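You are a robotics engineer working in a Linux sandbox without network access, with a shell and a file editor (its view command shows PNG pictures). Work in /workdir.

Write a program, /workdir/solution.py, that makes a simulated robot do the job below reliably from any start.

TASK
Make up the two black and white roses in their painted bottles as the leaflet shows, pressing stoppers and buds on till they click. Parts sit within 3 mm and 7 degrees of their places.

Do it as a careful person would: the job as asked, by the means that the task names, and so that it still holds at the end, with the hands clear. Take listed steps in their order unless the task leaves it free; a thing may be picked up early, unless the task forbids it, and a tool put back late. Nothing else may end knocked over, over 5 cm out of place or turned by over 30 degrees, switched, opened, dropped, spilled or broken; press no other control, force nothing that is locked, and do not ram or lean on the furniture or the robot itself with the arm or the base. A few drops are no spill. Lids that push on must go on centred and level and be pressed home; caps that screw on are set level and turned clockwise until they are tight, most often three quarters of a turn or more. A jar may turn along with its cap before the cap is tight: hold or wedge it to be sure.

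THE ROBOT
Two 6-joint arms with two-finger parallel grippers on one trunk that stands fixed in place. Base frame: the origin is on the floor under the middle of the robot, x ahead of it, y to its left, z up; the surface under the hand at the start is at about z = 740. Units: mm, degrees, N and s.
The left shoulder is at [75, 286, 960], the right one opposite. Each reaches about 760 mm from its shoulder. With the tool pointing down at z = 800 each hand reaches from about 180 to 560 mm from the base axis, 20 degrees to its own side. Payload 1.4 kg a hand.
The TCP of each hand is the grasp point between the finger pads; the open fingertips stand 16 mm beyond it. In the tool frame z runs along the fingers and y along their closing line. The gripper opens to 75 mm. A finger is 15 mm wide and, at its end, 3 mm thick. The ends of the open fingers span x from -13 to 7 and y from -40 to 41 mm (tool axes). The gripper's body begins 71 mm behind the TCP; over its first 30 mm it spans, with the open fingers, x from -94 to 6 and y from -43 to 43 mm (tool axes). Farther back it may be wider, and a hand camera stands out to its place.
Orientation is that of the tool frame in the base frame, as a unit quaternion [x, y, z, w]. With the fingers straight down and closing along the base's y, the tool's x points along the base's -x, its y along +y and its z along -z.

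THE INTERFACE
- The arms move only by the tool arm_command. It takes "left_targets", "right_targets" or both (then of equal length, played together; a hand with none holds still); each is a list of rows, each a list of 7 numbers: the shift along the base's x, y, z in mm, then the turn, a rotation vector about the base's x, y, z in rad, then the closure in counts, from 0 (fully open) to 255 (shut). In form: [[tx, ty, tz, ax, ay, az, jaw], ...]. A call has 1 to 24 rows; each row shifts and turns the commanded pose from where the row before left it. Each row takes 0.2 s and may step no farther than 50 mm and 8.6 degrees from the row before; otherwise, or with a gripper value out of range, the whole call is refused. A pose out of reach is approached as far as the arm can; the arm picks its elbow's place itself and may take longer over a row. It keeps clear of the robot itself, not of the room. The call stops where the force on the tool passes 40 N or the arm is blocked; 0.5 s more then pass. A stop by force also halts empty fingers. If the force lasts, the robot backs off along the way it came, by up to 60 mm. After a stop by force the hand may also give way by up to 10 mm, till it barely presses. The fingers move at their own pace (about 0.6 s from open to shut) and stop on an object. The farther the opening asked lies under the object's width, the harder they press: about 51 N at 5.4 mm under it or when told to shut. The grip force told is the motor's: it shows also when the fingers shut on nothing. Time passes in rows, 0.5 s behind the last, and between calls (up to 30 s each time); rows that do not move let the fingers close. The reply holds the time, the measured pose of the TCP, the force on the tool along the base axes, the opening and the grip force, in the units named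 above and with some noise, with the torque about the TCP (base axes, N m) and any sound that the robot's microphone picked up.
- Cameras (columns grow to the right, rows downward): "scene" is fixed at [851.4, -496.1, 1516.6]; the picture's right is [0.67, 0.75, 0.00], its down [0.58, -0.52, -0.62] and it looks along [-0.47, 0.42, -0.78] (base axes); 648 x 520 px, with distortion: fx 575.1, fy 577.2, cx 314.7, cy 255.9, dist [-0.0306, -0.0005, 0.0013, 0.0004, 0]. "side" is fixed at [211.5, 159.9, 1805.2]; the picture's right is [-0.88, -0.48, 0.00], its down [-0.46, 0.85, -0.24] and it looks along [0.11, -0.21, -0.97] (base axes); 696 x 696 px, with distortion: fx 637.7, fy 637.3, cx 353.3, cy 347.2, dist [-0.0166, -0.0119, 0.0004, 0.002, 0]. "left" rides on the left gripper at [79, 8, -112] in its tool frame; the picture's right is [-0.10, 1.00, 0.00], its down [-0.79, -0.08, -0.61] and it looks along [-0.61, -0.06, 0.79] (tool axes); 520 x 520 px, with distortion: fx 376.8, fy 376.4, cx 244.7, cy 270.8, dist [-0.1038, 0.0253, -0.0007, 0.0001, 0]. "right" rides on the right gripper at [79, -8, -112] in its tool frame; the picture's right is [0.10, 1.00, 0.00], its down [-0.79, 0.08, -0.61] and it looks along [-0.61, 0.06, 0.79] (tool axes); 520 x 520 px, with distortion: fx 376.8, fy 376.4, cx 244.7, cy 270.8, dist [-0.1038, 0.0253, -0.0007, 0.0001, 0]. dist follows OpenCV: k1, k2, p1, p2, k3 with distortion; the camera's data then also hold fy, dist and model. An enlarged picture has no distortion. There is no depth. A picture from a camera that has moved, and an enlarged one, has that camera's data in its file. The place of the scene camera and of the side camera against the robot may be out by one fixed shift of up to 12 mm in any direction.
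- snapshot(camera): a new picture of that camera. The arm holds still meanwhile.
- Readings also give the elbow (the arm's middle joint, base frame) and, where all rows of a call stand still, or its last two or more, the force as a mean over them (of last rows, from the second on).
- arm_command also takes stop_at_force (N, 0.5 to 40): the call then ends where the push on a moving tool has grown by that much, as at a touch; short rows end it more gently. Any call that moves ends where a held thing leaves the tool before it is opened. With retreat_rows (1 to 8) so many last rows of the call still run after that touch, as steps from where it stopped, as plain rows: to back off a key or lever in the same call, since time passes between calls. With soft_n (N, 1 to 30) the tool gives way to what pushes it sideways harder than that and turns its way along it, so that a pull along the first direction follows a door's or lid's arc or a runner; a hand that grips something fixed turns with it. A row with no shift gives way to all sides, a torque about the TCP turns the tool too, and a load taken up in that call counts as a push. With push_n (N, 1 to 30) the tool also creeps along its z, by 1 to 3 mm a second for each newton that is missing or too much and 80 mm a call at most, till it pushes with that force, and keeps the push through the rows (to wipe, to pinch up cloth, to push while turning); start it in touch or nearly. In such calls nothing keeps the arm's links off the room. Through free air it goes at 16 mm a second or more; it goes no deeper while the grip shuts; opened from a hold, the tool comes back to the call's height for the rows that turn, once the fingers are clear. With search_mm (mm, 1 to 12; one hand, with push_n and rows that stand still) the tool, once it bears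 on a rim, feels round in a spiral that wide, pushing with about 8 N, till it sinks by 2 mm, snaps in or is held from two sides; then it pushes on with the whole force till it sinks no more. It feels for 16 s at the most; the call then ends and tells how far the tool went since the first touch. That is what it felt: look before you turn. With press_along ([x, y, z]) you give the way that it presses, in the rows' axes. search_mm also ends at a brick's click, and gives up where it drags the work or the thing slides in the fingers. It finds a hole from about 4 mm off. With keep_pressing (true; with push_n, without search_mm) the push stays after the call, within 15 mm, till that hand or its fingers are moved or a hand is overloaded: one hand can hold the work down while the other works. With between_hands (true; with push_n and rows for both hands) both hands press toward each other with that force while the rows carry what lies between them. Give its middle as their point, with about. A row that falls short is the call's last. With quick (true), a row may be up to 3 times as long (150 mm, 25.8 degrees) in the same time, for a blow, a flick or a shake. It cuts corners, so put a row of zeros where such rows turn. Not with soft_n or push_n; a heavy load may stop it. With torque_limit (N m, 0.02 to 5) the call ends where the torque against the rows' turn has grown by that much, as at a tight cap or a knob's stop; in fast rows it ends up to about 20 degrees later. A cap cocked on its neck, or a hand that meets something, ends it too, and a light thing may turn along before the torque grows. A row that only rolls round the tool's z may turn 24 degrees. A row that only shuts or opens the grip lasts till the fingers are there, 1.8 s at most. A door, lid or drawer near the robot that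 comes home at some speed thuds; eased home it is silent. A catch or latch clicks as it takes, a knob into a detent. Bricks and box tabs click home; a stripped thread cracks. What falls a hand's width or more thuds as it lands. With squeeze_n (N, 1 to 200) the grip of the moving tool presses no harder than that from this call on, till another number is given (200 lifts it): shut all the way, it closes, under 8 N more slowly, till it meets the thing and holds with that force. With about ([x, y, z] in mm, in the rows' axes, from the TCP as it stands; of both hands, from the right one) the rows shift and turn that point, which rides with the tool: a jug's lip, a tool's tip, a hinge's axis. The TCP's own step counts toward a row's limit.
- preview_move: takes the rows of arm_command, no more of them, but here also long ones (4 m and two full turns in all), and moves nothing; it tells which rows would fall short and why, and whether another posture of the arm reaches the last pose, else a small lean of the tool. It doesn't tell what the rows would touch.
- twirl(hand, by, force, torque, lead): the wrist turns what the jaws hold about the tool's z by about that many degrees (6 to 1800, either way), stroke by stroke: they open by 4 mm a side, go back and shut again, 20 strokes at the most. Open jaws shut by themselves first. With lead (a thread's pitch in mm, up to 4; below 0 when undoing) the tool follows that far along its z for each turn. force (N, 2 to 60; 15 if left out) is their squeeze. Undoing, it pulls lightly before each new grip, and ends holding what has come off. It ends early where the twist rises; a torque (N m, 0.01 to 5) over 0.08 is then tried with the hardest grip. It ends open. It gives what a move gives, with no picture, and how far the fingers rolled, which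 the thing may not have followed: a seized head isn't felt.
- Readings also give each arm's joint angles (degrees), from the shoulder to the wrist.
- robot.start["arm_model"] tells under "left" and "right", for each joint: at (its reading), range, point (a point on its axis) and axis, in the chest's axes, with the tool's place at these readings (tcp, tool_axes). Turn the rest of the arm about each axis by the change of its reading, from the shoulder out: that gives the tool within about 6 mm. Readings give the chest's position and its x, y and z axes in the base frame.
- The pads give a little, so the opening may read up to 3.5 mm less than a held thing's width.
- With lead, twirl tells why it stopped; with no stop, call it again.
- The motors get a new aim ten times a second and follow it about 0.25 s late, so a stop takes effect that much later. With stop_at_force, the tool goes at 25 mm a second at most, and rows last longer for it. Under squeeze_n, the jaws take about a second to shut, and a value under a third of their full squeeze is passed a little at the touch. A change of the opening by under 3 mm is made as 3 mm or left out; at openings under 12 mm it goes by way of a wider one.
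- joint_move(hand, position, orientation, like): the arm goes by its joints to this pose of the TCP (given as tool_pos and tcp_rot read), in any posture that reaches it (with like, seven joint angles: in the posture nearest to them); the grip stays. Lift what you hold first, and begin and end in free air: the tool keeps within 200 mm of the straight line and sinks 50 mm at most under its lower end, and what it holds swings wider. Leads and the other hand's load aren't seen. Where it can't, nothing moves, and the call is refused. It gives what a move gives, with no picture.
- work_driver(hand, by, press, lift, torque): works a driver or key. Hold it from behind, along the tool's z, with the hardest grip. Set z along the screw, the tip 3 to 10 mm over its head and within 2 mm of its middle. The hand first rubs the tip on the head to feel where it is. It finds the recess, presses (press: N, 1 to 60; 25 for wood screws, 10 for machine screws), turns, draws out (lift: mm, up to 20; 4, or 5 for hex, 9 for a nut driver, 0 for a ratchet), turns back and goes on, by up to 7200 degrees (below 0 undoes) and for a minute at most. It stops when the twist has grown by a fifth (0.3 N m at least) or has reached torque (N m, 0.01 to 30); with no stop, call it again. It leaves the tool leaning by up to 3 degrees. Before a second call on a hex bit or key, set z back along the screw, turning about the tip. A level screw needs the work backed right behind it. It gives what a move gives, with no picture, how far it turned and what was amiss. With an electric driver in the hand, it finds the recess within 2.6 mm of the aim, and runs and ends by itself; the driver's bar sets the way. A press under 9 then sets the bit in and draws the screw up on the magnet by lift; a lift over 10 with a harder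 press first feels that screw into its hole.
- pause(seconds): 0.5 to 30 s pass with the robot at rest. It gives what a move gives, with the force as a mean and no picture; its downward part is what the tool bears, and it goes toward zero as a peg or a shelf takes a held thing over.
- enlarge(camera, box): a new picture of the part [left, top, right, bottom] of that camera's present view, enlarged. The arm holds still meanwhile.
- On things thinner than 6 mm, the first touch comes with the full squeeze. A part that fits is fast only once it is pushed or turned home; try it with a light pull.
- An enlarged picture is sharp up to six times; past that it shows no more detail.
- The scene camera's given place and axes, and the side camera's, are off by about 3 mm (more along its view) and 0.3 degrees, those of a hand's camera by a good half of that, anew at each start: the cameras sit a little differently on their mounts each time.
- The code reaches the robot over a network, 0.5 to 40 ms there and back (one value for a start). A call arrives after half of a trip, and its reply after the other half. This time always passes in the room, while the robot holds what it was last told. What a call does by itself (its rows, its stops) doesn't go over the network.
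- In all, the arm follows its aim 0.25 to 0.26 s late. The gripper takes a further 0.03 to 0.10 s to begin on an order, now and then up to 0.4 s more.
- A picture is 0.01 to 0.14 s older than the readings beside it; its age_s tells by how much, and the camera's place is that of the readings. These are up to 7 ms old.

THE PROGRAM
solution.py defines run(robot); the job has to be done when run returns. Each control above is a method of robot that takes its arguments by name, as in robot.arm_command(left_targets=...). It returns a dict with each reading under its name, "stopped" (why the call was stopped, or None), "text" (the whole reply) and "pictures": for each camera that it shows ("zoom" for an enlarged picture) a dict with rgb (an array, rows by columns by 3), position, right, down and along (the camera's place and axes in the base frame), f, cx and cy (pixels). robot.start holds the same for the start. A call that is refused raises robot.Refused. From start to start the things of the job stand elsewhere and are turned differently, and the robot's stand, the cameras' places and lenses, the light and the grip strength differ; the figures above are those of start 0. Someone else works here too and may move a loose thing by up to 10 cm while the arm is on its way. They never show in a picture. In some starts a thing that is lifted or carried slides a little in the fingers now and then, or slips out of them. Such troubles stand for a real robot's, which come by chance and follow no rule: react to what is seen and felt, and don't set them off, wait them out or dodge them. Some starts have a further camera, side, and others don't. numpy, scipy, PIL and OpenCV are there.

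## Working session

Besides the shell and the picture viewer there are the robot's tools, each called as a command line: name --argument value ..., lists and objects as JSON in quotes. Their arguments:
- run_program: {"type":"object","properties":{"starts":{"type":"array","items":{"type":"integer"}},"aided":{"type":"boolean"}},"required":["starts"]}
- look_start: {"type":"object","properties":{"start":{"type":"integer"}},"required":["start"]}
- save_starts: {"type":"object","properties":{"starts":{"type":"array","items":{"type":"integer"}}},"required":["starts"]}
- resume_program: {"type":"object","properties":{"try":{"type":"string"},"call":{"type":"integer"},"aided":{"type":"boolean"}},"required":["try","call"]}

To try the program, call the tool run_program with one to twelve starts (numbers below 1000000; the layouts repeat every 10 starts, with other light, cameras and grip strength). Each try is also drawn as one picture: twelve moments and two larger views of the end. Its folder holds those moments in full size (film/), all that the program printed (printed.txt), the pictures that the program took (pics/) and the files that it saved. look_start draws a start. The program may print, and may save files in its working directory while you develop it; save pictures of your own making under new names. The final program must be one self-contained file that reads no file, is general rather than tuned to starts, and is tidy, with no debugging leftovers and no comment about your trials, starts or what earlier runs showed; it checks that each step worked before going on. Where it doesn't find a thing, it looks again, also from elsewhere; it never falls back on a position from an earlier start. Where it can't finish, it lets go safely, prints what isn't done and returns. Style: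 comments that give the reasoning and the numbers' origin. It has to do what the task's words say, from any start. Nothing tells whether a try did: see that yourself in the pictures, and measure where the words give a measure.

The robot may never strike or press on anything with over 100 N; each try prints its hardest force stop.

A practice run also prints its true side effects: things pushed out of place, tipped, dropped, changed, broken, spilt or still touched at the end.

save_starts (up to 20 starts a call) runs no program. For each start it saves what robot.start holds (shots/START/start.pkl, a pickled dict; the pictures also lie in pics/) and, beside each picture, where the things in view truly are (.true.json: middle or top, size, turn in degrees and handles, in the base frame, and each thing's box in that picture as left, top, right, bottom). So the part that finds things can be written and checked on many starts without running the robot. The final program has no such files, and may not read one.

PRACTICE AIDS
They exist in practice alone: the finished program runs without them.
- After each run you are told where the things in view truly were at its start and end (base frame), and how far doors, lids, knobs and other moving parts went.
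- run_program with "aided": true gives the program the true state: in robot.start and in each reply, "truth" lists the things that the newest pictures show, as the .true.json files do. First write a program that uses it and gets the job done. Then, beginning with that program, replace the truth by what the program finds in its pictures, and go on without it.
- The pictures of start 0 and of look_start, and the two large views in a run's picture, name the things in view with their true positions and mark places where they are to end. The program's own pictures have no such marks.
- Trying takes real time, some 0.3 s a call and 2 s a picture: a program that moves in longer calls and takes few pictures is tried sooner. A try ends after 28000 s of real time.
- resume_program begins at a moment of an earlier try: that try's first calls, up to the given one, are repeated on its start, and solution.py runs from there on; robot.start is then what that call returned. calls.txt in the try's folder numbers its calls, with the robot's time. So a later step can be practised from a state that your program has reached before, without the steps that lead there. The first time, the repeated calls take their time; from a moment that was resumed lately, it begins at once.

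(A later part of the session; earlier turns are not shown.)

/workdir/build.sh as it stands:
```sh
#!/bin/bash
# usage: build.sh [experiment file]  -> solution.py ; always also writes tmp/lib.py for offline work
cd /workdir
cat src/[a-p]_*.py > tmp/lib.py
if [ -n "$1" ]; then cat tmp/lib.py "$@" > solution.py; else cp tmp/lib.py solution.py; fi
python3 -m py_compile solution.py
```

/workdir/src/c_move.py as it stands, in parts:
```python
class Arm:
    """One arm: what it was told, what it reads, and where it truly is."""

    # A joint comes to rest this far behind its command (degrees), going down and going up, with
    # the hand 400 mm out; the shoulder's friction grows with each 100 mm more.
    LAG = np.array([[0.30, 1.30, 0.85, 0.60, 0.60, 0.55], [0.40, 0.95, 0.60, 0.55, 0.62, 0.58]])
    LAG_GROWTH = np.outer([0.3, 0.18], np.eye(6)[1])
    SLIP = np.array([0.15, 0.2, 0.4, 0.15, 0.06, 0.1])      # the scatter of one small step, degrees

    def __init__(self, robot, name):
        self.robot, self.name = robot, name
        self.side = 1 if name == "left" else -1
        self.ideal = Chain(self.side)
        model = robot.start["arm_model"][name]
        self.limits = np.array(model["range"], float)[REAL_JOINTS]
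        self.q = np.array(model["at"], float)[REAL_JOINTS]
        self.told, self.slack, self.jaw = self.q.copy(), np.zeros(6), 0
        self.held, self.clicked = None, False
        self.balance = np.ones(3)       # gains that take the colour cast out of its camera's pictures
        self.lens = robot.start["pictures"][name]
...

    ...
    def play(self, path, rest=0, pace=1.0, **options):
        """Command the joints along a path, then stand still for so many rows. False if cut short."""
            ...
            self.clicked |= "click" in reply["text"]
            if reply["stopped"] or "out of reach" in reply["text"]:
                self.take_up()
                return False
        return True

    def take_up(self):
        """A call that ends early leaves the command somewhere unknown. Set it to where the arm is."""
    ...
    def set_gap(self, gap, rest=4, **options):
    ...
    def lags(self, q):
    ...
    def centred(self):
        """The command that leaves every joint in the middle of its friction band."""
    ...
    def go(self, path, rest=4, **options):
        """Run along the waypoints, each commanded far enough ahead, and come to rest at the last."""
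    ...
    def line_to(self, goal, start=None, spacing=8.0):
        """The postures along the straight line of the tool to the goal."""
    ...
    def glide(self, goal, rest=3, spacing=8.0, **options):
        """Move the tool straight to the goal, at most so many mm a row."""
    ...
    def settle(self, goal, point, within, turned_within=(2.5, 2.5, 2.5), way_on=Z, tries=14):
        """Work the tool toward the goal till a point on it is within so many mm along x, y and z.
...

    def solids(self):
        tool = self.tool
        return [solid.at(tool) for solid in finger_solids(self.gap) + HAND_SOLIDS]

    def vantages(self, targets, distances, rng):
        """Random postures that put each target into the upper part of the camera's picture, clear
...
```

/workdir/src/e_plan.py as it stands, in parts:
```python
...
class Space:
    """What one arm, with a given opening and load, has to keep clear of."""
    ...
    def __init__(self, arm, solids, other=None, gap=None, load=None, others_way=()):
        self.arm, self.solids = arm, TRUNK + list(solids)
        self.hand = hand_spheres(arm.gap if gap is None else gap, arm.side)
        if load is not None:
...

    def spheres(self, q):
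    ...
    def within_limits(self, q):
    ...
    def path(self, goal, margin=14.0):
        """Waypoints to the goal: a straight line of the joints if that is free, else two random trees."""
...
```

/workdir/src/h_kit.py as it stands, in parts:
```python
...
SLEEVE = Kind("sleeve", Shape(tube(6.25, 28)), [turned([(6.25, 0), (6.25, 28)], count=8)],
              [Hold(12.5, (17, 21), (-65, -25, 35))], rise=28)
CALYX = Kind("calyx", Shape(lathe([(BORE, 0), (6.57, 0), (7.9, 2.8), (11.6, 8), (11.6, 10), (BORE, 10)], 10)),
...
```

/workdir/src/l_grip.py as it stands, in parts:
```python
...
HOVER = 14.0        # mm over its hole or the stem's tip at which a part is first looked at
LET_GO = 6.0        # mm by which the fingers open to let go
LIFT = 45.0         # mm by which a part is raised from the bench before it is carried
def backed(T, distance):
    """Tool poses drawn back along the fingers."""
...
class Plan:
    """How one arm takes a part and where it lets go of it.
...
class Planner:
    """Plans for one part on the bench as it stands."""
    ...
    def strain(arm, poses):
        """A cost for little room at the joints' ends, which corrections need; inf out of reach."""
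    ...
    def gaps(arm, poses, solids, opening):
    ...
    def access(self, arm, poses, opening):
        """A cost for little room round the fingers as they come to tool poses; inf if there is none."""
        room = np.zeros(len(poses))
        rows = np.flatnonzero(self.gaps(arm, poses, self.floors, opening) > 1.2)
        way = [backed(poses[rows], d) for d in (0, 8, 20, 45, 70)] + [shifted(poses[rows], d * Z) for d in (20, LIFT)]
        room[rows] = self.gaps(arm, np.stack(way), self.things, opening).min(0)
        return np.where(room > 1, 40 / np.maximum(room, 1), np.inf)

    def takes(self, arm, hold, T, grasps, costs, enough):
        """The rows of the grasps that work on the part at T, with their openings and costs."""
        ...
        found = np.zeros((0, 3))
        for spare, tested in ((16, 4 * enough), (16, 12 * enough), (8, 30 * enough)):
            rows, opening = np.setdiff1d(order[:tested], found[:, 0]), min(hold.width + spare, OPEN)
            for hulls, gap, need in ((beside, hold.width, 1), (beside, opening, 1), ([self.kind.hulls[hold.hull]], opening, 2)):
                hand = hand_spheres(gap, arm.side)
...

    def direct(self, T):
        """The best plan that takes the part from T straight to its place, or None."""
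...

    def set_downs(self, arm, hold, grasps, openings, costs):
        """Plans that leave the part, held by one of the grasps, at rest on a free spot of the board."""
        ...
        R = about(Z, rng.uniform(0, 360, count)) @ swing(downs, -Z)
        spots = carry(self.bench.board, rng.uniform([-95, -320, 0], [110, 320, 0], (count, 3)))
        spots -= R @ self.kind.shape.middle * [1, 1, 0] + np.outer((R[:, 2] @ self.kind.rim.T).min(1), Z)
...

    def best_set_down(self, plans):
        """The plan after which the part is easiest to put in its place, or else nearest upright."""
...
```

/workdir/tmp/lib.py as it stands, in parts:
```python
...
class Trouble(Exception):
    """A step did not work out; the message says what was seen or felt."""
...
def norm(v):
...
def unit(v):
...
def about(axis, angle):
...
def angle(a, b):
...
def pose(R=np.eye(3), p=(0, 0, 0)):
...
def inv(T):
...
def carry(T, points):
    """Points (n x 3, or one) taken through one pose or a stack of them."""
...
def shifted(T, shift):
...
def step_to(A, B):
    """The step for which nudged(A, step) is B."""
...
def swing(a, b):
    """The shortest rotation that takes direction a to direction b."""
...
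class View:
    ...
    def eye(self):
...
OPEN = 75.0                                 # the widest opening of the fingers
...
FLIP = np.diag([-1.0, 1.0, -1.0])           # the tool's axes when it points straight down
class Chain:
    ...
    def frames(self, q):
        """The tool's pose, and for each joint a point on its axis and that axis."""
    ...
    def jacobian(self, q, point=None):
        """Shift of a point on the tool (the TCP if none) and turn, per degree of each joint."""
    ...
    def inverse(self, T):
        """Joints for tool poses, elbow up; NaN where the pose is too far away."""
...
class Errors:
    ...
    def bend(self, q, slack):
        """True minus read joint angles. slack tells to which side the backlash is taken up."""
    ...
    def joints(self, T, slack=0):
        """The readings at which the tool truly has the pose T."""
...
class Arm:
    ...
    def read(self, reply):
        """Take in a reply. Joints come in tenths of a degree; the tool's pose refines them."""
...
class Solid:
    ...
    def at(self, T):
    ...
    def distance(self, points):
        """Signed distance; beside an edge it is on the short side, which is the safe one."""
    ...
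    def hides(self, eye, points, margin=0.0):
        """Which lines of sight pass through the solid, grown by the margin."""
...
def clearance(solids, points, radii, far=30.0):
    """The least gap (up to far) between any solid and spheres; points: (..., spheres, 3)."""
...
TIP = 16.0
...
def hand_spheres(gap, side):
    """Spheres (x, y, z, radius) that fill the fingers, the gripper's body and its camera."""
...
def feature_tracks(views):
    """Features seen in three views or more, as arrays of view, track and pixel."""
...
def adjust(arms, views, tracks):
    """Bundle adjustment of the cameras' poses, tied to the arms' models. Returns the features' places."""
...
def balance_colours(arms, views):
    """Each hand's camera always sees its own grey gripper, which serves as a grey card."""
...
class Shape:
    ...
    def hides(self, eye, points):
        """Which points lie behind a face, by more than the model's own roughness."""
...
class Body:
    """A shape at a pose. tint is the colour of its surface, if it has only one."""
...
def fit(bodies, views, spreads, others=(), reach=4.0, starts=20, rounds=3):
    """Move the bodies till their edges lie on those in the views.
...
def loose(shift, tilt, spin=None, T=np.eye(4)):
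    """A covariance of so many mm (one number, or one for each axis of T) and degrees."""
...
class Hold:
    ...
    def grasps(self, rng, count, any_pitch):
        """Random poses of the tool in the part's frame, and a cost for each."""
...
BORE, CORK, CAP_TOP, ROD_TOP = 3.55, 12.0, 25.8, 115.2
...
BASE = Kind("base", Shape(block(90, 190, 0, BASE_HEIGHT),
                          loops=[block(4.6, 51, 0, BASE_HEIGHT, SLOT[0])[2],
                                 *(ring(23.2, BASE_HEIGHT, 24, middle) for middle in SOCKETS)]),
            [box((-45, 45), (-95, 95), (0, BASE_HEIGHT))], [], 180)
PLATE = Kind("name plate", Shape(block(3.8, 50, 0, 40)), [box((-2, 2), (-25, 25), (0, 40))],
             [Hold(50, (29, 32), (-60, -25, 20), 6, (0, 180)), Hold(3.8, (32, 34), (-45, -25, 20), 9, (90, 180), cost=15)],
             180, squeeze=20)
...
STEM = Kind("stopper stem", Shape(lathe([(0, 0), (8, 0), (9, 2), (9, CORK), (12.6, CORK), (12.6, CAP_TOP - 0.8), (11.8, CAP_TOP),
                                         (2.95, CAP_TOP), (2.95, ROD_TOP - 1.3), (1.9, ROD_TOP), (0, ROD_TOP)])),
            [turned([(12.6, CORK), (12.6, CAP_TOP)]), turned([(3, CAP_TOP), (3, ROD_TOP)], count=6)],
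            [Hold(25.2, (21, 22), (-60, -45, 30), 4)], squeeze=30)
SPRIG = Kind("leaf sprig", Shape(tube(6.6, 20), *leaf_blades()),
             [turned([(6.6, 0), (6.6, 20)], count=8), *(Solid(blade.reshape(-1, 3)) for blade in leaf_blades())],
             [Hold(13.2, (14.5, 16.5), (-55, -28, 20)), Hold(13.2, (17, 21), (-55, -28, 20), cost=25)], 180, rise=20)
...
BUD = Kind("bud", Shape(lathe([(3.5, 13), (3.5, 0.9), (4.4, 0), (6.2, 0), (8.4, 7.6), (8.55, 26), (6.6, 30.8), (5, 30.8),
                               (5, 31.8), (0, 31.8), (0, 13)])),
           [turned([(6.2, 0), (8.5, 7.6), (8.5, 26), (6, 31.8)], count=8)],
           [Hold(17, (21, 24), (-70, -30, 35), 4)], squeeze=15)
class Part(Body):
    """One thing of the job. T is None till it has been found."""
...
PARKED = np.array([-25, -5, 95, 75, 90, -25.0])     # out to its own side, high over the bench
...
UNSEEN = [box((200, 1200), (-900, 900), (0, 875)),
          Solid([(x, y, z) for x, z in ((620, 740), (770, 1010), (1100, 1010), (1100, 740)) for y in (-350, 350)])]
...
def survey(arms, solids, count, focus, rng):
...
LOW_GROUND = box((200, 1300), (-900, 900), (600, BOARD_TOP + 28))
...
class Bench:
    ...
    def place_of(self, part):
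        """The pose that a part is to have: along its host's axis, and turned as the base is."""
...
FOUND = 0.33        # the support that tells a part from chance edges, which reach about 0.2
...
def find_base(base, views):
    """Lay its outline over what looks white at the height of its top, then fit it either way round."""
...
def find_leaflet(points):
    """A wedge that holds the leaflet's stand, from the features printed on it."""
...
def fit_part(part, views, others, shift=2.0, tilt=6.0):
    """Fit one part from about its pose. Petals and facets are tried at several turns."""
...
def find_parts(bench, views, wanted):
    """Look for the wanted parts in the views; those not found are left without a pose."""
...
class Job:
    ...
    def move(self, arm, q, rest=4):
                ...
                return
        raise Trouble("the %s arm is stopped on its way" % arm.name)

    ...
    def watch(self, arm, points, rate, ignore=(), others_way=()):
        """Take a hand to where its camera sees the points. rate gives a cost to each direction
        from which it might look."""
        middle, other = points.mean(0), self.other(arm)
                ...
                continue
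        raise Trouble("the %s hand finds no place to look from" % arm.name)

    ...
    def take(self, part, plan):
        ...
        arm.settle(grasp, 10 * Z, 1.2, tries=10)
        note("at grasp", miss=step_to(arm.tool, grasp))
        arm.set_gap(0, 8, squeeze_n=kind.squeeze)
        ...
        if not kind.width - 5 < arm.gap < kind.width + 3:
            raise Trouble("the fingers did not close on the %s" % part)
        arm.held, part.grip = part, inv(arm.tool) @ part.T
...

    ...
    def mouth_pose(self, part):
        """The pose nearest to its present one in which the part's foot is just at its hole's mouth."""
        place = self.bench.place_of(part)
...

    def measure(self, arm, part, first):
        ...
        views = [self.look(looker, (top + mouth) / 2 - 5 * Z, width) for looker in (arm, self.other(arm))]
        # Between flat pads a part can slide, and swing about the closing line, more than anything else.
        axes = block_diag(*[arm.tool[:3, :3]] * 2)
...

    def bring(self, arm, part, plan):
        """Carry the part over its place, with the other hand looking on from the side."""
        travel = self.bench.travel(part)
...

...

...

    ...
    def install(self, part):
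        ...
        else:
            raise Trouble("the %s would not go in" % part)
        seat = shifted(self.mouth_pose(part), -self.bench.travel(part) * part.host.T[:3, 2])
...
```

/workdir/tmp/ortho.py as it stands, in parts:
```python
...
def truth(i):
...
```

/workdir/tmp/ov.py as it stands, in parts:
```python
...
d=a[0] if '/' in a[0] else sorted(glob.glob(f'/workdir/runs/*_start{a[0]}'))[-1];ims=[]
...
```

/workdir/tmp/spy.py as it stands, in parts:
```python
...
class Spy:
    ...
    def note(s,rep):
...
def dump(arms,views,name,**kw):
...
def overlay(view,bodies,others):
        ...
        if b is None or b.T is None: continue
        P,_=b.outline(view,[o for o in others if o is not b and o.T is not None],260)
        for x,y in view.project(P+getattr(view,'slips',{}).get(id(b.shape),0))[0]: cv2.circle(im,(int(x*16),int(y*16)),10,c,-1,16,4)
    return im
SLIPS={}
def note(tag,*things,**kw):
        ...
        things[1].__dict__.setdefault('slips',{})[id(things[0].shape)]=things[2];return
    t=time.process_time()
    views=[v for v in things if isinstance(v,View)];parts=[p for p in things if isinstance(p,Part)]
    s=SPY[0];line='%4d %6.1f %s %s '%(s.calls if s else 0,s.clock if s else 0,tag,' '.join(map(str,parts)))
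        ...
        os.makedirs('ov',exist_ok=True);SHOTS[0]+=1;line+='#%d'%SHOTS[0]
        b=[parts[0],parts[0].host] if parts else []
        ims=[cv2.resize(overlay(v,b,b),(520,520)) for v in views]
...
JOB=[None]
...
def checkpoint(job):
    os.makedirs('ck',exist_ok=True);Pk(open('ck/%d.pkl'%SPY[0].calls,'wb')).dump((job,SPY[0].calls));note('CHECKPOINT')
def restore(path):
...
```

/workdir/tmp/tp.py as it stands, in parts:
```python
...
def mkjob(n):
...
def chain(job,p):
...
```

```bash
cd /workdir && python3 - <<'E'
s=open('src/l_grip.py').read()
s=s.replace("""        room = np.zeros(len(poses))
        rows = np.flatnonzero(self.gaps(arm, poses, self.floors, opening) > 1.2)
""","""        room, height = np.zeros(len(poses)), self.gaps(arm, poses, self.floors, opening)
        rows = np.flatnonzero(height > 0.5)
""")
s=s.replace("return np.where(room > 1, 40 / np.maximum(room, 1), np.inf)","return np.where(room > 1, 40 / np.maximum(room, 1) + 12 / np.maximum(height, 0.5), np.inf)")
s=s.replace("rng.uniform([-95, -320, 0], [110, 320, 0], (count, 3))","rng.uniform([-95, -320, 0.8], [110, 320, 0.8], (count, 3))")
open('src/l_grip.py','w').write(s)
E
./build.sh tmp/spy.py; cd tmp; python3 - <<'E'
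from tp import *
for n,i in((33,5),(35,7),(38,9)):
    job=mkjob(n);b=job.bench
    for p in b.parts[:i]: p.T=b.place_of(p)
    p=b.parts[i];P=Planner(b,job.arms,p,job.rng);print(p,p.middle,p.T[:3,:3].round(2).tolist(),'low',carry(p.T,p.kind.rim)[:,2].min())
    for h in p.kind.holds:
        arm=job.arms[0];o=h.width+8
        g,c=h.grasps(job.rng,12000,True);pk=p.T@g;ok=np.flatnonzero(np.isfinite(P.strain(arm,pk)))
        fl=P.gaps(arm,pk[ok],P.floors,o);th=P.gaps(arm,pk[ok],P.things,o)
        hand=hand_spheres(o,arm.side);own=clearance(p.kind.hulls,carry(g[ok],hand[:,:3]),hand[:,3])
        r,op,cs=P.takes(arm,h,p.T,g,c,150)
        print(arm.name,len(ok),(fl>.5).sum(),(th>1).sum(),(own>1).sum(),own.max(),((fl>.5)&(th>1)&(own>1)).sum(),np.isfinite(P.access(arm,pk[ok],o)).sum(),len(r),len(P.set_downs(arm,h,g[r],op,cs)) if len(r) else 0)
    print(chain(job,p))
E
```

```text
green leaf sprig [655.   150.46 749.89] [[0.2, -0.3, 0.93], [0.98, 0.06, -0.2], [0.0, 0.95, 0.31]] low 739.1983186412573
left 847 41 56 0 0.3049306814738486 0 7 0 0
left 850 55 58 0 0.3092643449476551 0 13 0 0
[NONE green leaf sprig ]
green sleeve [324.93 272.67 745.65] [[-0.0, 0.01, -1.0], [0.64, -0.77, -0.01], [-0.77, -0.64, -0.0]] low 739.4130853547767
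left 1405 27 230 1405 4.428856818446468 26 23 23 12
[NONE green sleeve ]
green calyx [264.71 128.87 747.92] [[-0.44, 0.52, -0.73], [-0.88, -0.09, 0.47], [0.18, 0.85, 0.5]] low 739.403456224738
left 1531 4 16 1531 4.017744410976223 3 3 5 12
l72(t59)>r-52$29
```

```bash
cd /workdir && sed -i 's/\[Hold(12.5, (17, 21), (-65, -25, 35))\]/[Hold(12.5, (17, 21), (-65, -25, 35)), Hold(12.5, (6, 17), (-65, -25, 35), cost=25)]/' src/h_kit.py && ./build.sh tmp/spy.py; cd tmp; python3 - <<'E'
from tp import *
job=mkjob(33);b=job.bench;p=b.parts[5];P=Planner(b,job.arms,p,job.rng);h=p.kind.holds[1];arm=job.arms[0];o=21.2
g,c=h.grasps(job.rng,12000,True);pk=p.T@g;ok=np.flatnonzero(np.isfinite(P.strain(arm,pk)))
hand=hand_spheres(o,arm.side)
for hl in p.kind.hulls: print(np.percentile(clearance([hl],carry(g[ok],hand[:,:3]),hand[:,3]),[5,50,95,100]),len(hl.planes))
print(p.kind.hulls[1].planes)
ok=ok[np.isfinite(P.access(arm,pk[ok],o))]
for k in ok[:6]: print(g[k,:3,1],g[k,:3,2],carry(g[k],16*Z),[clearance([hl],carry(g[k],hand[:,:3]),hand[:,3]) for hl in p.kind.hulls])
E
```

```text
[3.6  3.92 4.39 4.41] 10
[-3.44 -1.9   4.57  6.84] 18
[-3.3  -1.84  5.08  7.52] 18
[[ -0.79  -0.    -0.61   7.72]
 [ -0.62  -0.62  -0.47   5.03]
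 [ -0.62   0.62  -0.47   5.03]
 [ -0.61  -0.     0.79  -0.49]
 [ -0.36  -0.89  -0.28  -0.5 ]
 [ -0.36   0.89  -0.28  -0.5 ]
 [ -0.12  -0.99  -0.09  -6.74]
 [ -0.12   0.99  -0.09  -6.74]
 [  0.08  -0.99   0.06 -12.72]
 [  0.08   0.99   0.06 -12.72]
 [  0.23  -0.96   0.18 -17.94]
 [  0.23   0.96   0.18 -17.94]
 [  0.35  -0.9    0.27 -22.73]
 [  0.35   0.9    0.27 -22.73]
 [  0.47  -0.81   0.36 -28.34]
 [  0.47   0.81   0.36 -28.34]
 [  0.61  -0.    -0.79  -0.71]
 [  0.79   0.     0.61 -46.92]]
[0.99 0.1  0.  ] [ 0.1  -0.95  0.31] [ 0.42 -4.04 18.84] [np.float64(3.6743877748561857), np.float64(-1.5825944585656109), np.float64(-2.4800831281376197)]
[ 1. -0.  0.] [-0.   -0.95  0.31] [-0.   -2.68 19.55] [np.float64(3.6751940610068594), np.float64(-1.5192935900693112), np.float64(-1.5192935900693059)]
[0.98 0.21 0.  ] [ 0.19 -0.88  0.43] [ 0.94 -4.41 21.77] [np.float64(4.059089754548157), np.float64(-0.03163902366280302), np.float64(-2.446773699741649)]
[0.99 0.1  0.  ] [ 0.1  -0.93  0.34] [ 0.12 -1.1  20.89] [np.float64(3.7219603622590522), np.float64(-0.15186128110385333), np.float64(-1.38255945986669)]
[0.99 0.1  0.  ] [ 0.1  -0.95  0.29] [ 0.14 -1.33 19.96] [np.float64(3.689355824684318), np.float64(-0.35742503046411134), np.float64(-1.6187588271744664)]
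[1. 0. 0.] [ 0.   -0.95  0.33] [ 0.   -4.73 20.07] [np.float64(3.7433007147025554), np.float64(-1.2962699161866431), np.float64(-1.2962699161866449)]
```

```bash
cd /workdir && python3 - <<'E'
s=open('src/l_grip.py').read()
s=s.replace("""        for spare, tested in ((16, 4 * enough), (16, 12 * enough), (8, 30 * enough)):
""","""        # In a tight spot the fingers open less, and may brush a leaf of the part itself.
        for spare, tested, room in ((16, 4 * enough, 1), (16, 12 * enough, 1), (7, 30 * enough, -1)):
""")
s=s.replace("((beside, hold.width, 1), (beside, opening, 1),","((beside, hold.width, room), (beside, opening, room),")
open('src/l_grip.py','w').write(s)
E
./build.sh tmp/spy.py; cd tmp; (python3 tp.py 33 > tfa.txt 2>&1 & python3 tp.py 35 > tfb.txt 2>&1; wait; cat tfa.txt tfb.txt)
```

```text
33 56s l-39$16 l-51$56 r-24$8 l-43$16 r-44$15 l-108(t75)>l-106(t75)>l-105(t75)>l-91(t75)>l-48$28 r-34$11 l-30$9 r-33$11 l-28$16 r-33$17 r-48$22 l-37$16 l55(t65)>l-55$31 r-39$24 l-30$21 l-47$39 r-94(t89)>r-69$31 r89(t89)>r-69$37 r-116(t89)>l-62$31 r43(t0)>r-35$14
35 30s l-46$52 l-31$10 r-24$7 l-43$15 r-44$15 l-30$19 r-50$25 l-89(t90)>l-57$46 r-36$13 l-29$16 r-40$32 l-32$12 l-37$16 r-57$36 r-36$22 l-31$22 l-38$25 l-63$31 l95(t89)>l-66$36 r-89(t89)>r-63$54 r-67$39
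```

```bash
cd /workdir && python3 - <<'E'
s=open('src/l_grip.py').read()
a=s.index("    def direct(self, T):");b=s.index("    def set_downs(")
s=s[:a]+'''    def placings(self, arm, hold, grasps, costs, T=None):
        """Plans that bring the part to its place: from the pose T, or as it is held if there is none."""
        travel = self.bench.travel(self.part)
        step = {PLATE: 0, SPRIG: 180}.get(self.kind, 1)         # between the turns that it may have
        goals = self.bench.place_of(self.part) @ pose(about(Z, step * self.rng.integers(360, size=len(grasps))))
        places = goals @ grasps
        costs = costs + 1.5 * self.strain(arm, np.stack([places, shifted(places, (travel + HOVER) * Z)])).sum(0)
        if T is None:
            rows = np.argsort(costs)[:min(np.isfinite(costs).sum(), 150)]
            openings, costs, need = 0 * rows, costs[rows], -0.5
        else:
            (rows, openings, costs), need = self.takes(arm, hold, T, grasps, costs, 40), 1
        heights, opening = np.r_[0.5:14:2, np.linspace(15, travel + HOVER, 2 + int(travel / 12))], hold.width + LET_GO
        clear = self.gaps(arm, shifted(places[rows], heights[:, None, None] * Z), self.solids, opening) > need
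        drops = heights[np.argmax(np.logical_and.accumulate(clear[::-1])[::-1], 0)]
        leaving = np.stack([backed(shifted(places[rows], drops[:, None] * Z), d) for d in (8, 20, 45)])
        good = clear[-1] & (drops < min(travel - 6, 13 - need)) & (self.gaps(arm, leaving, self.solids, opening).min(0) > need - 0.5)
        return [Plan(costs[i] + 1.2 * drops[i], arm, hold, grasps[rows[i]], openings[i], goals[rows[i]], drops[i])
                for i in np.flatnonzero(good)]

    def direct(self, T):
        """The best plan that takes the part from T straight to its place, or None."""
        plans = [plan for hold, arm in itertools.product(self.kind.holds, self.arms)
                 for plan in self.placings(arm, hold, *hold.grasps(self.rng, 6000, False), T)]
        return min(plans, key=lambda plan: plan.cost, default=None)

'''+s[b:]
s+='''
    def onward(self, arm, hold, to_place):
        """A plan for the part as the arm now holds it."""
        grasps = np.tile(inv(self.part.grip), (400, 1, 1))
        plans = self.placings(arm, hold, grasps, np.zeros(400)) if to_place else []
        if plans:
            return min(plans, key=lambda plan: plan.cost)
        return self.best_set_down(self.set_downs(arm, hold, grasps[:1], [0], np.zeros(1)))
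'''
open('src/l_grip.py','w').write(s)

s=open('src/c_move.py').read()
s=s.replace("""            if reply["stopped"] or "out of reach" in reply["text"]:
                self.take_up()
                return False
        return True
""","""            cut_short = reply["stopped"] or "out of reach" in reply["text"]
            if cut_short:
                note("cut short", why=str(reply["stopped"]), force=self.force)
                self.take_up()
            if self.held and self.gap < self.held_gap - 4:
                raise Trouble("the %s slipped out of the fingers" % self.lose())
            if cut_short:
                return False
        return True

    def lose(self):
        part, self.held = self.held, None
        part.last_seen, part.T, part.grip = self.tool[:3, 3], None, None
        return part
""")
s=s.replace("self.held, self.clicked = None, False","self.held, self.held_gap, self.clicked = None, 0.0, False")
s=s.replace("""    SLIP = np.array""","""    # Degrees that each motor's loop gives to one N m (80 and 10 N m per radian), and that its gear adds.
    GIVE, FLEX = np.array([0.72] * 3 + [5.7] * 3), np.array([0.1] * 3 + [0.85] * 3)
    SLIP = np.array""")
s=s.replace("""    def solids(self):
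        tool = self.tool""","""    def push_down(self, point, most):
        \"\"\"Bear straight down on a point, harder and harder up to so many N, till something clicks.

        A lower command alone would also shove sideways, the wrist being so much softer than the
        arm. So each joint is commanded ahead by what it gives under its share of the force, and
        the wrist steers against any drift that remains.
        \"\"\"
        start, rest = self.q, self.centred()
        effect = self.errors.chain.jacobian(start + self.errors.bend(start, 0), point)[:3]
        torque, steer, clicked = np.degrees(-effect[2]) / 1000, np.zeros(6), False
        for force in np.arange(2, most + 1, 2.0):
            whole = self.play([rest + steer + force * torque * (self.GIVE + self.FLEX)], 1)
            drift = effect @ (self.q - start - force * torque * self.FLEX)
            note("push", force=force, felt=self.force, drift=drift, steer=steer[3:5], click=self.clicked)
            if clicked or not whole or norm(drift[:2]) > 9:
                break
            clicked = self.clicked          # one more step follows a click, to be sure it is home
            steer[3:5] -= 0.7 * np.linalg.solve(effect[:2, 3:5], drift[:2])
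        clicked |= self.clicked
        self.play(np.linspace(self.told, rest, 6)[1:], 1)
        return clicked

    def solids(self):
        tool = self.tool""")
open('src/c_move.py','w').write(s)
s=open('src/e_plan.py').read()
s=s.replace("self.hand = hand_spheres(arm.gap if gap is None else gap, arm.side)","self.hand = hand_spheres(max(arm.gap, OPEN * (1 - arm.jaw / 255)) if gap is None else gap, arm.side)")
open('src/e_plan.py','w').write(s)
E
cat > src/m_work.py <<'E'


# --------------------------------------------------------------------------------------
# The work: looking, taking a part, putting it in its place and checking it there.
# --------------------------------------------------------------------------------------

POISE = 2.5         # mm over its hole or the stem's tip at which a part is finally lined up


class Job:
    def __init__(self, robot):
        self.arms = [Arm(robot, "left"), Arm(robot, "right")]
        self.bench = Bench()
        self.rng = np.random.default_rng(0)
        self.plan = None

    # ---- moving about ----

    def other(self, arm):
        return self.arms[arm is self.arms[0]]

    def space(self, arm, others_way=()):
        other, solids = self.other(arm), self.bench.solids() + [LOW_GROUND]
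        if other.held:
            solids += [hull.at(other.tool @ other.held.grip) for hull in other.held.kind.hulls]
        load = carry(arm.held.grip, arm.held.kind.skin) if arm.held else None
        return Space(arm, solids, other, load=load, others_way=others_way)

    def move(self, arm, q, rest=4):
        for margin in (14, 25, 25):
            if arm.go(self.space(arm).path(q, margin), rest):
                return
        raise Trouble("the %s arm is stopped on its way" % arm.name)

    def park(self, arm):
        if np.abs(arm.q - PARKED).max() > 4:
            self.move(arm, PARKED, 0)

    def back_off(self, arm):
        """Draw an empty hand back along its fingers, or raise a full one, till it is in free air."""
        way = Z if arm.held else -arm.tool[:3, 2]
        poses = shifted(arm.tool, np.outer(np.arange(0, 130, 10), way))
        gaps = self.space(arm).gaps(arm.errors.joints(poses))
        steps = np.argmax(np.minimum(gaps, 10))
        if steps:
            arm.glide(poses[steps], 3)

    # ---- looking ----

    def look(self, arm, point=None, width=None):
        view = arm.look(point, width)
        view.screens += self.other(arm).solids()
        return view

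    def watch(self, arm, points, rate, ignore=(), others_way=()):
        """Take a hand to where its camera sees the points. rate gives a cost to each direction
        from which it might look."""
        middle, other = points.mean(0), self.other(arm)
        q, cameras = arm.vantages(np.tile(middle, (8000, 1)), (180, 380), self.rng)
        space = self.space(arm, others_way)
        valid = space.within_limits(q)
        q, eyes = q[valid], cameras[valid, :3, 3]
        costs = rate(unit(eyes - middle)) + 0.07 * norm(eyes - middle) + 0.04 * np.abs(q - arm.q).max(1)
        order = np.argsort(costs)[:1200]
        order = order[space.gaps(q[order]) > 16][:40]
        screens = self.bench.solids(ignore) + other.solids()
        centres, radii = Space(other, []).spheres(other.q)
        for i in order:
            hidden = np.any([solid.hides(eyes[i], points, 1.0) for solid in screens if solid.distance(middle) > 1], 0)
            offsets = centres[radii > 13] - eyes[i]
            in_line = norm(np.cross(offsets, unit(middle - eyes[i]))) < radii[radii > 13]
            costs[i] += 80 * hidden.mean() + 80 * (in_line & (norm(offsets) < norm(middle - eyes[i]))).any()
        for i in sorted(order, key=costs.__getitem__)[:4]:
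            try:
                return self.move(arm, q[i])
            except Trouble:
                continue
        raise Trouble("the %s hand finds no place to look from" % arm.name)

    def first_look(self):
        """Survey the bench, calibrate both arms on it and find everything."""
        bench = self.bench
        # The base is rich in features that both hands can see, and it is where exactness counts.
        views = survey(self.arms, UNSEEN, 19, bench.base.last_seen, self.rng)
        points = adjust(self.arms, views, feature_tracks(views))
        balance_colours(self.arms, views)
        for view in views:
            view.doubt = 0.4
        find_base(bench.base, views)
        bench.board, bench.leaflet = bench.base.T, find_leaflet(points)
        find_parts(bench, views, bench.parts)
        note("survey", views=views, points=points)

    def search(self, part):
        """Survey the bench anew, from other places, for a part that is not where it was."""
        bench = self.bench
        views = survey(self.arms, bench.solids() + UNSEEN[:1], 15, part.last_seen, self.rng)
        before = bench.base.T
        find_base(bench.base, views)
        for other in bench.parts:
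            if other.done:
                other.T = bench.base.T @ inv(before) @ other.T
        find_parts(bench, views, [other for other in bench.parts if not other.done])
        note("survey", views=views, missing=str([str(p) for p in bench.parts if p.T is None]))
        # Of two like parts, one is as good as the other.
        for other in bench.parts:
            if part.T is None and str(other) == str(part) and not other.done:
                part.T, other.T = other.T, None
        if part.T is None:
            raise Trouble("the %s is not in sight" % part)

    def lost(self, part):
        part.last_seen, part.T = part.middle, None
        return Trouble("the %s is not where it should be" % part)

    def inspect(self, part):
        """Look at a loose part closely, from several sides."""
        arm = self.arms[int(part.middle[1] < 0)]
        self.park(self.other(arm))
        ways = [[-0.6, 1, 1.3], [-0.6, -1, 1.3]]
        if part.kind is BUD:
            # Only its ends, a hole and a spiral, tell clearly which way it lies.
            ways = [Z, part.T[:3, 2] + 0.6 * Z, 0.6 * Z - part.T[:3, 2]]
        views = []
        for way in ways:
            self.watch(arm, carry(part.T, part.kind.skin[:8]), lambda sights: 0.8 * angle(sights, way), [part])
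            views.append(self.look(arm, part.middle, 2 * part.shape.radius + 30))
        ends = [np.eye(4), BUD.end_over_end] if part.kind is BUD else [np.eye(4)]
        tries = [Part(part.kind, part.colour, part.T @ end) for end in ends]
        for guess in tries:
            fit_part(guess, views, self.bench.screens([part]), 2.5)
        best = max(tries, key=lambda guess: guess.support)
        note("inspect", best, *views, support=[guess.support for guess in tries], moved=best.middle - part.middle, tilt=angle(best.T[:3, 2], Z))
        if best.support < FOUND:
            raise self.lost(part)
        part.T = best.T

    # ---- taking ----

    def approach(self, arm, part, grasp, opening):
        """Bring the fingers to a pose on the part, looking once more on the way."""
        self.park(self.other(arm))
        arm.set_gap(opening, 0)
        ways = arm.errors.joints(backed(part.T @ grasp, np.arange(45, 140, 10)[:, None]))
        self.move(arm, ways[np.argmax(np.minimum(self.space(arm).gaps(ways), 10))])
        before = part.T
        view = self.look(arm, part.middle, 2 * part.shape.radius + 25)
        fit([part], [view], [loose([2, 2, 0.7], 2, 4)], self.bench.screens([part]), reach=5)
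        note("approach", part, view, support=part.support, seen=part.seen, moved=step_to(before, part.T))
        if part.support < 0.8 * FOUND and part.seen[0] > 0.15:
            part.T = before
            raise self.lost(part)
        arm.glide(backed(part.T @ grasp, 2), 2)
        arm.settle(part.T @ grasp, 10 * Z, 1.0, tries=10)
        note("at grasp", miss=step_to(arm.tool, part.T @ grasp))

    def take(self, part, plan):
        arm, width = plan.arm, plan.hold.width
        self.approach(arm, part, plan.grasp, plan.opening)
        arm.set_gap(0, 8, squeeze_n=part.kind.squeeze)
        note("shut", gap=arm.gap, grip=arm.grip)
        if not width - 5 < arm.gap < width + 3:
            arm.set_gap(plan.opening)
            raise Trouble("the fingers did not close on the %s" % part)
        arm.held, arm.held_gap, part.grip = part, arm.gap, inv(arm.tool) @ part.T
        part.grip[1, 3] -= carry(part.grip, np.mean(plan.hold.heights) * Z)[1]      # the fingers centre it
        miss = step_to(self.mouth_pose(part), part.T)
        arm.glide(shifted(arm.tool, (HOVER - miss[2] if norm(miss[:2]) < 8 else LIFT) * Z))

    def grip_spread(self, arm, scale):
        """Between flat pads a part can slide, and swing about the closing line, more than anything else."""
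        axes = block_diag(*[arm.tool[:3, :3]] * 2)
        return axes @ np.diag((scale * np.array([2.5, 1, 2.5, 3, 6, 3])) ** 2) @ axes.T

    def check_grip(self, arm):
        """See how the part lies in the fingers. False if it cannot be made out."""
        part, tool = arm.held, arm.tool
        part.T = tool @ part.grip
        view = self.look(arm, part.middle, 2 * part.shape.radius + 30)
        view.doubt = 0.3
        tries = []
        for slide, swung in [(0, 0), *itertools.product((0, 8), (20, -20, 40, -40)), (8, 0), (16, 0)]:
            slid = pose(about(Y, swung), (TIP - 5) * Z - slide * tool[2, :3]) @ pose(p=(5 - TIP) * Z)
            tries.append(Body(part.shape, tool @ slid @ part.grip, part.tint))
            fit(tries[-1:], [view], [self.grip_spread(arm, 1)], reach=6)
            if tries[0].support > 0.5:
                break
        best = max(tries, key=lambda body: body.support + 0.08 * (body is tries[0]))
        moved = step_to(part.grip, inv(tool) @ best.T)
        if best.support > 0.8 * FOUND:
            part.T, part.grip = best.T, inv(tool) @ best.T
        note("grip", part, view, support=[tries[0].support, best.support], seen=best.seen, moved=moved, gap=arm.gap)
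        return best.support > 0.8 * FOUND

    def let_go(self, arm):
        part, arm.held = arm.held, None
        part.T, part.grip = arm.tool @ part.grip, None
        arm.set_gap(arm.gap + LET_GO + 1, 4)
        arm.glide(backed(arm.tool, 45))

    def set_aside(self, arm, plan, height=0.0):
        part = arm.held
        goal = shifted(plan.goal @ inv(part.grip), height * Z)
        self.park(self.other(arm))
        self.move(arm, arm.errors.joints(shifted(goal, LIFT * Z)), 0)
        arm.glide(shifted(goal, 1 * Z), 2)
        arm.settle(goal, part.grip[:3, 3], (3, 3, 1), tries=6)
        self.let_go(arm)
        part.T = plan.goal

    # ---- putting in place ----

    def mouth_pose(self, part):
        """The pose nearest to its present one in which the part's foot is just at its hole's mouth."""
        place = self.bench.place_of(part)
        R = swing(part.T[:3, 2], place[:3, 2]) @ part.T[:3, :3]
        if part.kind.period == 180:
            R = place[:3, :3] @ about(Z, 0 if R[:, 0] @ place[:3, 0] > 0 else 180)
        return pose(R, carry(place, self.bench.travel(part) * Z))

    def host_spread(self, host):
        return loose(1.5, 0.15, 0.4) if host.kind is BASE else loose([2, 2, 1], 0.8, 0.01)

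    def measure(self, arm, part, first):
        """Find a held part and its host against each other, in both hands' pictures. Returns how
        far the part is from the mouth."""
        part.T, host = arm.tool @ part.grip, part.host
        mouth = self.mouth_pose(part)[:3, 3]
        top = carry(part.T, min(part.kind.length, 45) * Z)
        width = max(norm(top - mouth) + 26, np.ptp(part.shape.vertices[:, :2]) + 16)
        views = [self.look(looker, (top + mouth) / 2 - 7 * Z, width) for looker in (arm, self.other(arm))]
        # The onlooker stands still, so its view is the fixed one.
        views[0].doubt, views[1].doubt = 1.2, 0.1
        before = part.T, host.T
        fit([part, host], views, [self.grip_spread(arm, 1 if first else 0.5), self.host_spread(host)],
            self.bench.screens([host]), reach=6, starts=30)
        note("measure", part, *views, support=[*part.supports, *host.supports], seen=[*part.seen, *host.seen],
             moved=step_to(before[0], part.T), host=step_to(before[1], host.T), off=step_to(self.mouth_pose(part), part.T))
        for thing in (part, host):
            if thing.support < FOUND:
                part.T, host.T = before
                raise Trouble("the %s is not where it should be" % thing)
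        part.grip = inv(arm.tool) @ part.T
        return step_to(self.mouth_pose(part), part.T)

    def bring(self, arm, part, plan):
        """Carry the part over its place, with the other hand looking on from the side."""
        place = plan.goal @ inv(part.grip)
        self.park(self.other(arm))
        self.move(arm, arm.errors.joints(shifted(place, (self.bench.travel(part) + HOVER) * Z)))
        part.T = arm.tool @ part.grip
        mouth = self.mouth_pose(part)[:3, 3]
        own = unit((carry(arm.tool @ arm.errors.mount, 0 * Z) - mouth) * [1, 1, 0])
        slope = 35 if part.host.kind is BASE else 15

        def rate(ways):
            return 60 * (unit(ways * [1, 1, 0]) @ own) ** 2 + 0.4 * np.abs(90 - angle(ways, Z) - slope)

        points = mouth + np.outer([1.5, 8, HOVER, HOVER + 6], Z)
        self.watch(self.other(arm), points, rate, [part.host], arm.line_to(place, spacing=35))

    def enter(self, arm, part):
        """Line the part up just over the mouth and dip it in. True if it went in."""
        within, turned_within = (0.25, (1, 1, 0.4)) if part.kind is PLATE else (0.6, (1.3, 1.3, 2.0))
        for attempt in range(6):
            miss = self.measure(arm, part, attempt == 0)
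            mouth = self.mouth_pose(part)
            # The shoulder joint alone makes the dip, for then no other joint can stick or jump.
            down = arm.errors.chain.jacobian(arm.q + arm.errors.bend(arm.q, 0), mouth[:3, 3])[:3, 1]
            slack = 1.5 + 0.2 * attempt
            if miss[2] < POISE + 2 and norm(miss[:3] - down * miss[2] / down[2]) < slack * within \
                    and (np.abs(miss[3:]) < slack * np.array(turned_within)).all():
                break
            goal = shifted(mouth, POISE * down / down[2]) @ inv(part.grip)
            if norm(step_to(arm.tool, goal)[:3]) > 8:
                arm.glide(shifted(goal, 2 * Z), 1)
            ok = arm.settle(goal, part.grip[:3, 3], (within, within, 1.0), turned_within, down)
            arm.play([], 2)
            note("settled", ok=ok, miss=step_to(arm.tool @ part.grip, goal @ part.grip))
        else:
            return False
        dip = np.eye(6)[1] * (miss[2] + 7) / -down[2]
        arm.play([arm.centred() + share * dip + np.eye(6)[1] * arm.lags(arm.q).mean(0) for share in np.linspace(0, 1, 5)], 3)
        note("dipped", force=arm.force, off=step_to(mouth, arm.tool @ part.grip))
        miss = self.measure(arm, part, False)
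        return miss[2] < -2.5 and norm(miss[:2]) < 2.5

    def put_in(self, arm, part, plan):
        self.bring(arm, part, plan)
        for _ in range(4):
            if self.enter(arm, part):
                break
            arm.glide(shifted(self.mouth_pose(part), 9 * Z) @ inv(part.grip))
        else:
            raise Trouble("the %s would not go in" % part)
        seat = shifted(self.mouth_pose(part), -self.bench.travel(part) * part.host.T[:3, 2])
        goal = shifted(seat, plan.drop * Z) @ inv(part.grip)
        if norm(step_to(arm.tool, goal)[:3]) > 2:
            arm.glide(goal, spacing=5)
        note("down", force=arm.force, off=step_to(seat, arm.tool @ part.grip), click=arm.clicked)
        self.let_go(arm)
        part.T = seat

    def check(self, arm, part):
        """See from two sides that the part sits in its place."""
        other, host = self.other(arm), part.host
        own = unit((carry(arm.tool @ arm.errors.mount, 0 * Z) - part.middle) * [1, 1, 0])
        self.watch(other, carry(part.T, part.kind.skin[:10]), lambda ways: 40 * (unit(ways * [1, 1, 0]) @ own) ** 2
                   + 0.4 * np.abs(angle(ways, Z) - 60), [part, host])
        views = [self.look(looker, part.middle, 2 * part.shape.radius + 40) for looker in (arm, other)]
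        before = host.T
        fit([part, host], views, [loose([1.5, 1.5, 3], 3, 6), self.host_spread(host)], self.bench.screens([part, host]), reach=6, starts=30)
        miss = step_to(self.mouth_pose(part), part.T) + np.r_[self.bench.travel(part) * host.T[:3, 2], 0, 0, 0]
        note("check", part, *views, support=[*part.supports, *host.supports], seen=[*part.seen, *host.seen], off=miss, host=step_to(before, host.T), tilt=angle(part.T[:3, 2], Z))
        if host.support < FOUND:
            host.T = before
        if part.support < 0.8 * FOUND:
            raise self.lost(part)
        if norm(miss[:2]) > 3 or miss[2] > (8 if part.kind in (STEM, BUD) else 3.5) or norm(miss[3:]) > 6:
            raise Trouble("the %s does not sit right" % part)

    def press(self, part):
        """Press a stopper home by its stem, or a bud with the fingertips on its top. The fingers
        lean so that the wrist's axes pass through the line of the force."""
        pinch, count = part.kind is STEM, 3000
        spot, tip = ((CAP_TOP + 14) * Z, TIP * Z) if pinch else ((BUD.length + 2.5) * Z, [4, 0, TIP])
        R = about(Z, self.rng.uniform(0, 360, count)) @ about(Y, self.rng.uniform(-15, -9, count)) @ FLIP
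        grasps, opening, options = pose(R, spot - R @ tip), 20 * pinch, []
        planner = Planner(self.bench, self.arms, part, self.rng)
        for arm in self.arms:
            costs = planner.strain(arm, part.T @ grasps) + planner.strain(arm, backed(part.T @ grasps, 45))
            rows = np.argsort(costs)[:min(np.isfinite(costs).sum(), 300)]
            _, points, axes = arm.errors.chain.frames(arm.errors.chain.inverse(part.T @ grasps[rows]))
            levers = np.abs(np.cross(axes, carry(part.T, spot) - points)[..., 2])
            totals = costs[rows] + levers @ [0, 0.03, 0, 0.5, 0.5, 0.5] + planner.access(arm, part.T @ grasps[rows], opening)
            options += [(total, arm, row) for total, row in zip(totals, rows) if total < np.inf]
        if not options:
            raise Trouble("no hand reaches the %s to press it" % part)
        cost, arm, row = min(options, key=lambda option: option[0])
        note("press plan", arm=arm.name, cost=cost, q=arm.errors.joints(part.T @ grasps[row]))
        self.approach(arm, part, grasps[row], opening)
        if pinch:
            arm.set_gap(0, 5, squeeze_n=200)
        clicked = arm.push_down(carry(part.T, spot), 36)
        arm.set_gap(opening)
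        arm.glide(backed(arm.tool, 45))
        self.check(arm, part)
        return clicked

    # ---- the whole of one part ----

    def advance(self, part):
        """Take the part one stage further; it is done when it sits in its place."""
        arm = next((arm for arm in self.arms if arm.held), None)
        fresh = arm is None
        if fresh:
            if part.T is None:
                self.search(part)
            self.inspect(part)
            self.plan = Planner(self.bench, self.arms, part, self.rng).plan()
            arm = self.plan.arm
            note("plan", part, arm=arm.name, pitch=np.degrees(np.arctan2(self.plan.grasp[2, 0], -self.plan.grasp[2, 2])), width=self.plan.hold.width, opening=self.plan.opening, drop=self.plan.drop, cost=self.plan.cost, goal=self.plan.goal[:3, 3], tilt=angle(self.plan.goal[:3, 2], Z))
            self.take(part, self.plan)
        known = self.check_grip(arm)
        slid = step_to(inv(self.plan.grasp), part.grip)
        if not (fresh and known and norm(slid[:3]) < 4 and norm(slid[3:]) < 8):
            self.plan = Planner(self.bench, self.arms, part, self.rng).onward(arm, self.plan.hold, known and fresh)
            note("replan", drop=self.plan.drop, cost=self.plan.cost, goal=self.plan.goal[:3, 3], slid=slid)
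        if self.plan.drop is None:
            return self.set_aside(arm, self.plan, 0 if known else 8)
        self.put_in(arm, part, self.plan)
        self.check(arm, part)
        if part.kind in (STEM, BUD) and not any(self.press(part) for _ in range(3)):
            raise Trouble("the %s would not click" % part)
        part.done = True

    def work(self):
        for part in self.bench.parts:
            for _ in range(9):
                if part.done:
                    break
                note("attempt", part)
                try:
                    self.advance(part)
                except Trouble as trouble:
                    print("trouble:", trouble)
                    note("TROUBLE", what=str(trouble))
                    for arm in self.arms:
                        self.back_off(arm)
            if not part.done:
                raise Trouble("the %s could not be put in its place" % part)
E
cat > tmp/e11.py <<'E'
RESUME=None;MAXT=3
def run(robot):
    robot=SPY[0]=Spy(robot)
    try:
        if RESUME: job=restore(RESUME)
        else:
            job=JOB[0]=Job(robot);job.first_look()
        job.work()
        for a in job.arms: job.park(a)
        print('ALL DONE',robot.calls)
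    except BaseException as e:
        print(type(e).__name__,e,[f.name+str(f.lineno) for f in traceback.extract_tb(e.__traceback__)],robot.calls)
        tb=e.__traceback__
        while tb.tb_next: tb=tb.tb_next
        open('locals.txt','w').write('\n'.join('%s=%s'%(k,str(v)[:300]) for k,v in tb.tb_frame.f_locals.items()))
    pickle.dump(robot.log,open('calls.pkl','wb'))
E
python3 - <<'E'
s=open('/workdir/tmp/spy.py').read()
s=s.replace("""    t=time.process_time()
""","""    if tag=='survey':
        vs=kw.pop('views');P=kw.pop('points',None)
        if SPY[0]:
            job=JOB[0];dump(job.arms,vs,'survey.pkl' if P is not None else 'survey%d.pkl'%SPY[0].calls,errs=[a.errors.values for a in job.arms],P=P,truth=list(SPY[0].truth.values()))
    if tag=='lump' and SPY[0]: return
    if tag=='attempt' and SPY[0]: checkpoint(JOB[0])
    if tag=='TROUBLE':
        TR[0]+=1
        if TR[0]>globals().get('MAXT',99): open('log.txt','a').write('%d TROUBLE %s\\n'%(SPY[0].calls,kw));raise KeyboardInterrupt('too many troubles')
""")
s=s.replace("SLIPS={}","TR=[0]")
s=s.replace(";note('CHECKPOINT')","")
s=s.replace("b=[parts[0],parts[0].host] if parts else []","b=[parts[0],parts[0].host if tag in('measure','check') else None] if parts else []").replace("if o is not b and o.T is not None]","if o is not b and o is not None and o.T is not None]")
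open('/workdir/tmp/spy.py','w').write(s)
E
./build.sh tmp/spy.py tmp/e11.py; cd tmp; python3 tp.py 36; cat ov.py
```

```text
36 19s r-31$12 l-24$7 r-24$7 l-43$17 r-43$15 l-29$9 r-25$10 l-26$8 r-26$8 l-25$15 r-19$10 r-37$15 r-26$12 l-25$17 r-27$18 r-37$24 r-20$19 l-91(t89)>l-68$31 l-51$36 r-68$44 r-67$44
import sys,glob,cv2,numpy as np
# ov.py start n1 n2 ... [sSIZE] : contact sheet of overlays
a=sys.argv[1:];size=400
if a[-1][0]=='s': size=int(a.pop()[1:])
d=a[0] if '/' in a[0] else sorted(glob.glob(f'/workdir/runs/*_start{a[0]}'))[-1];ims=[]
for n in a[1:]:
    im=cv2.imread(f'{d}/ov/{int(n):03d}.jpg')
    for i in range(0,im.shape[1],520):
        t=cv2.resize(im[:,i:i+520],(size,size),interpolation=cv2.INTER_AREA);cv2.putText(t,n,(4,18),0,.6,(0,255,255),2);ims.append(t)
c=min(len(ims),1600//size//2*2)
while len(ims)%c: ims.append(ims[0]*0)
cv2.imwrite('/workdir/tmp/a.png',np.vstack([np.hstack(ims[i:i+c]) for i in range(0,len(ims),c)]))
```

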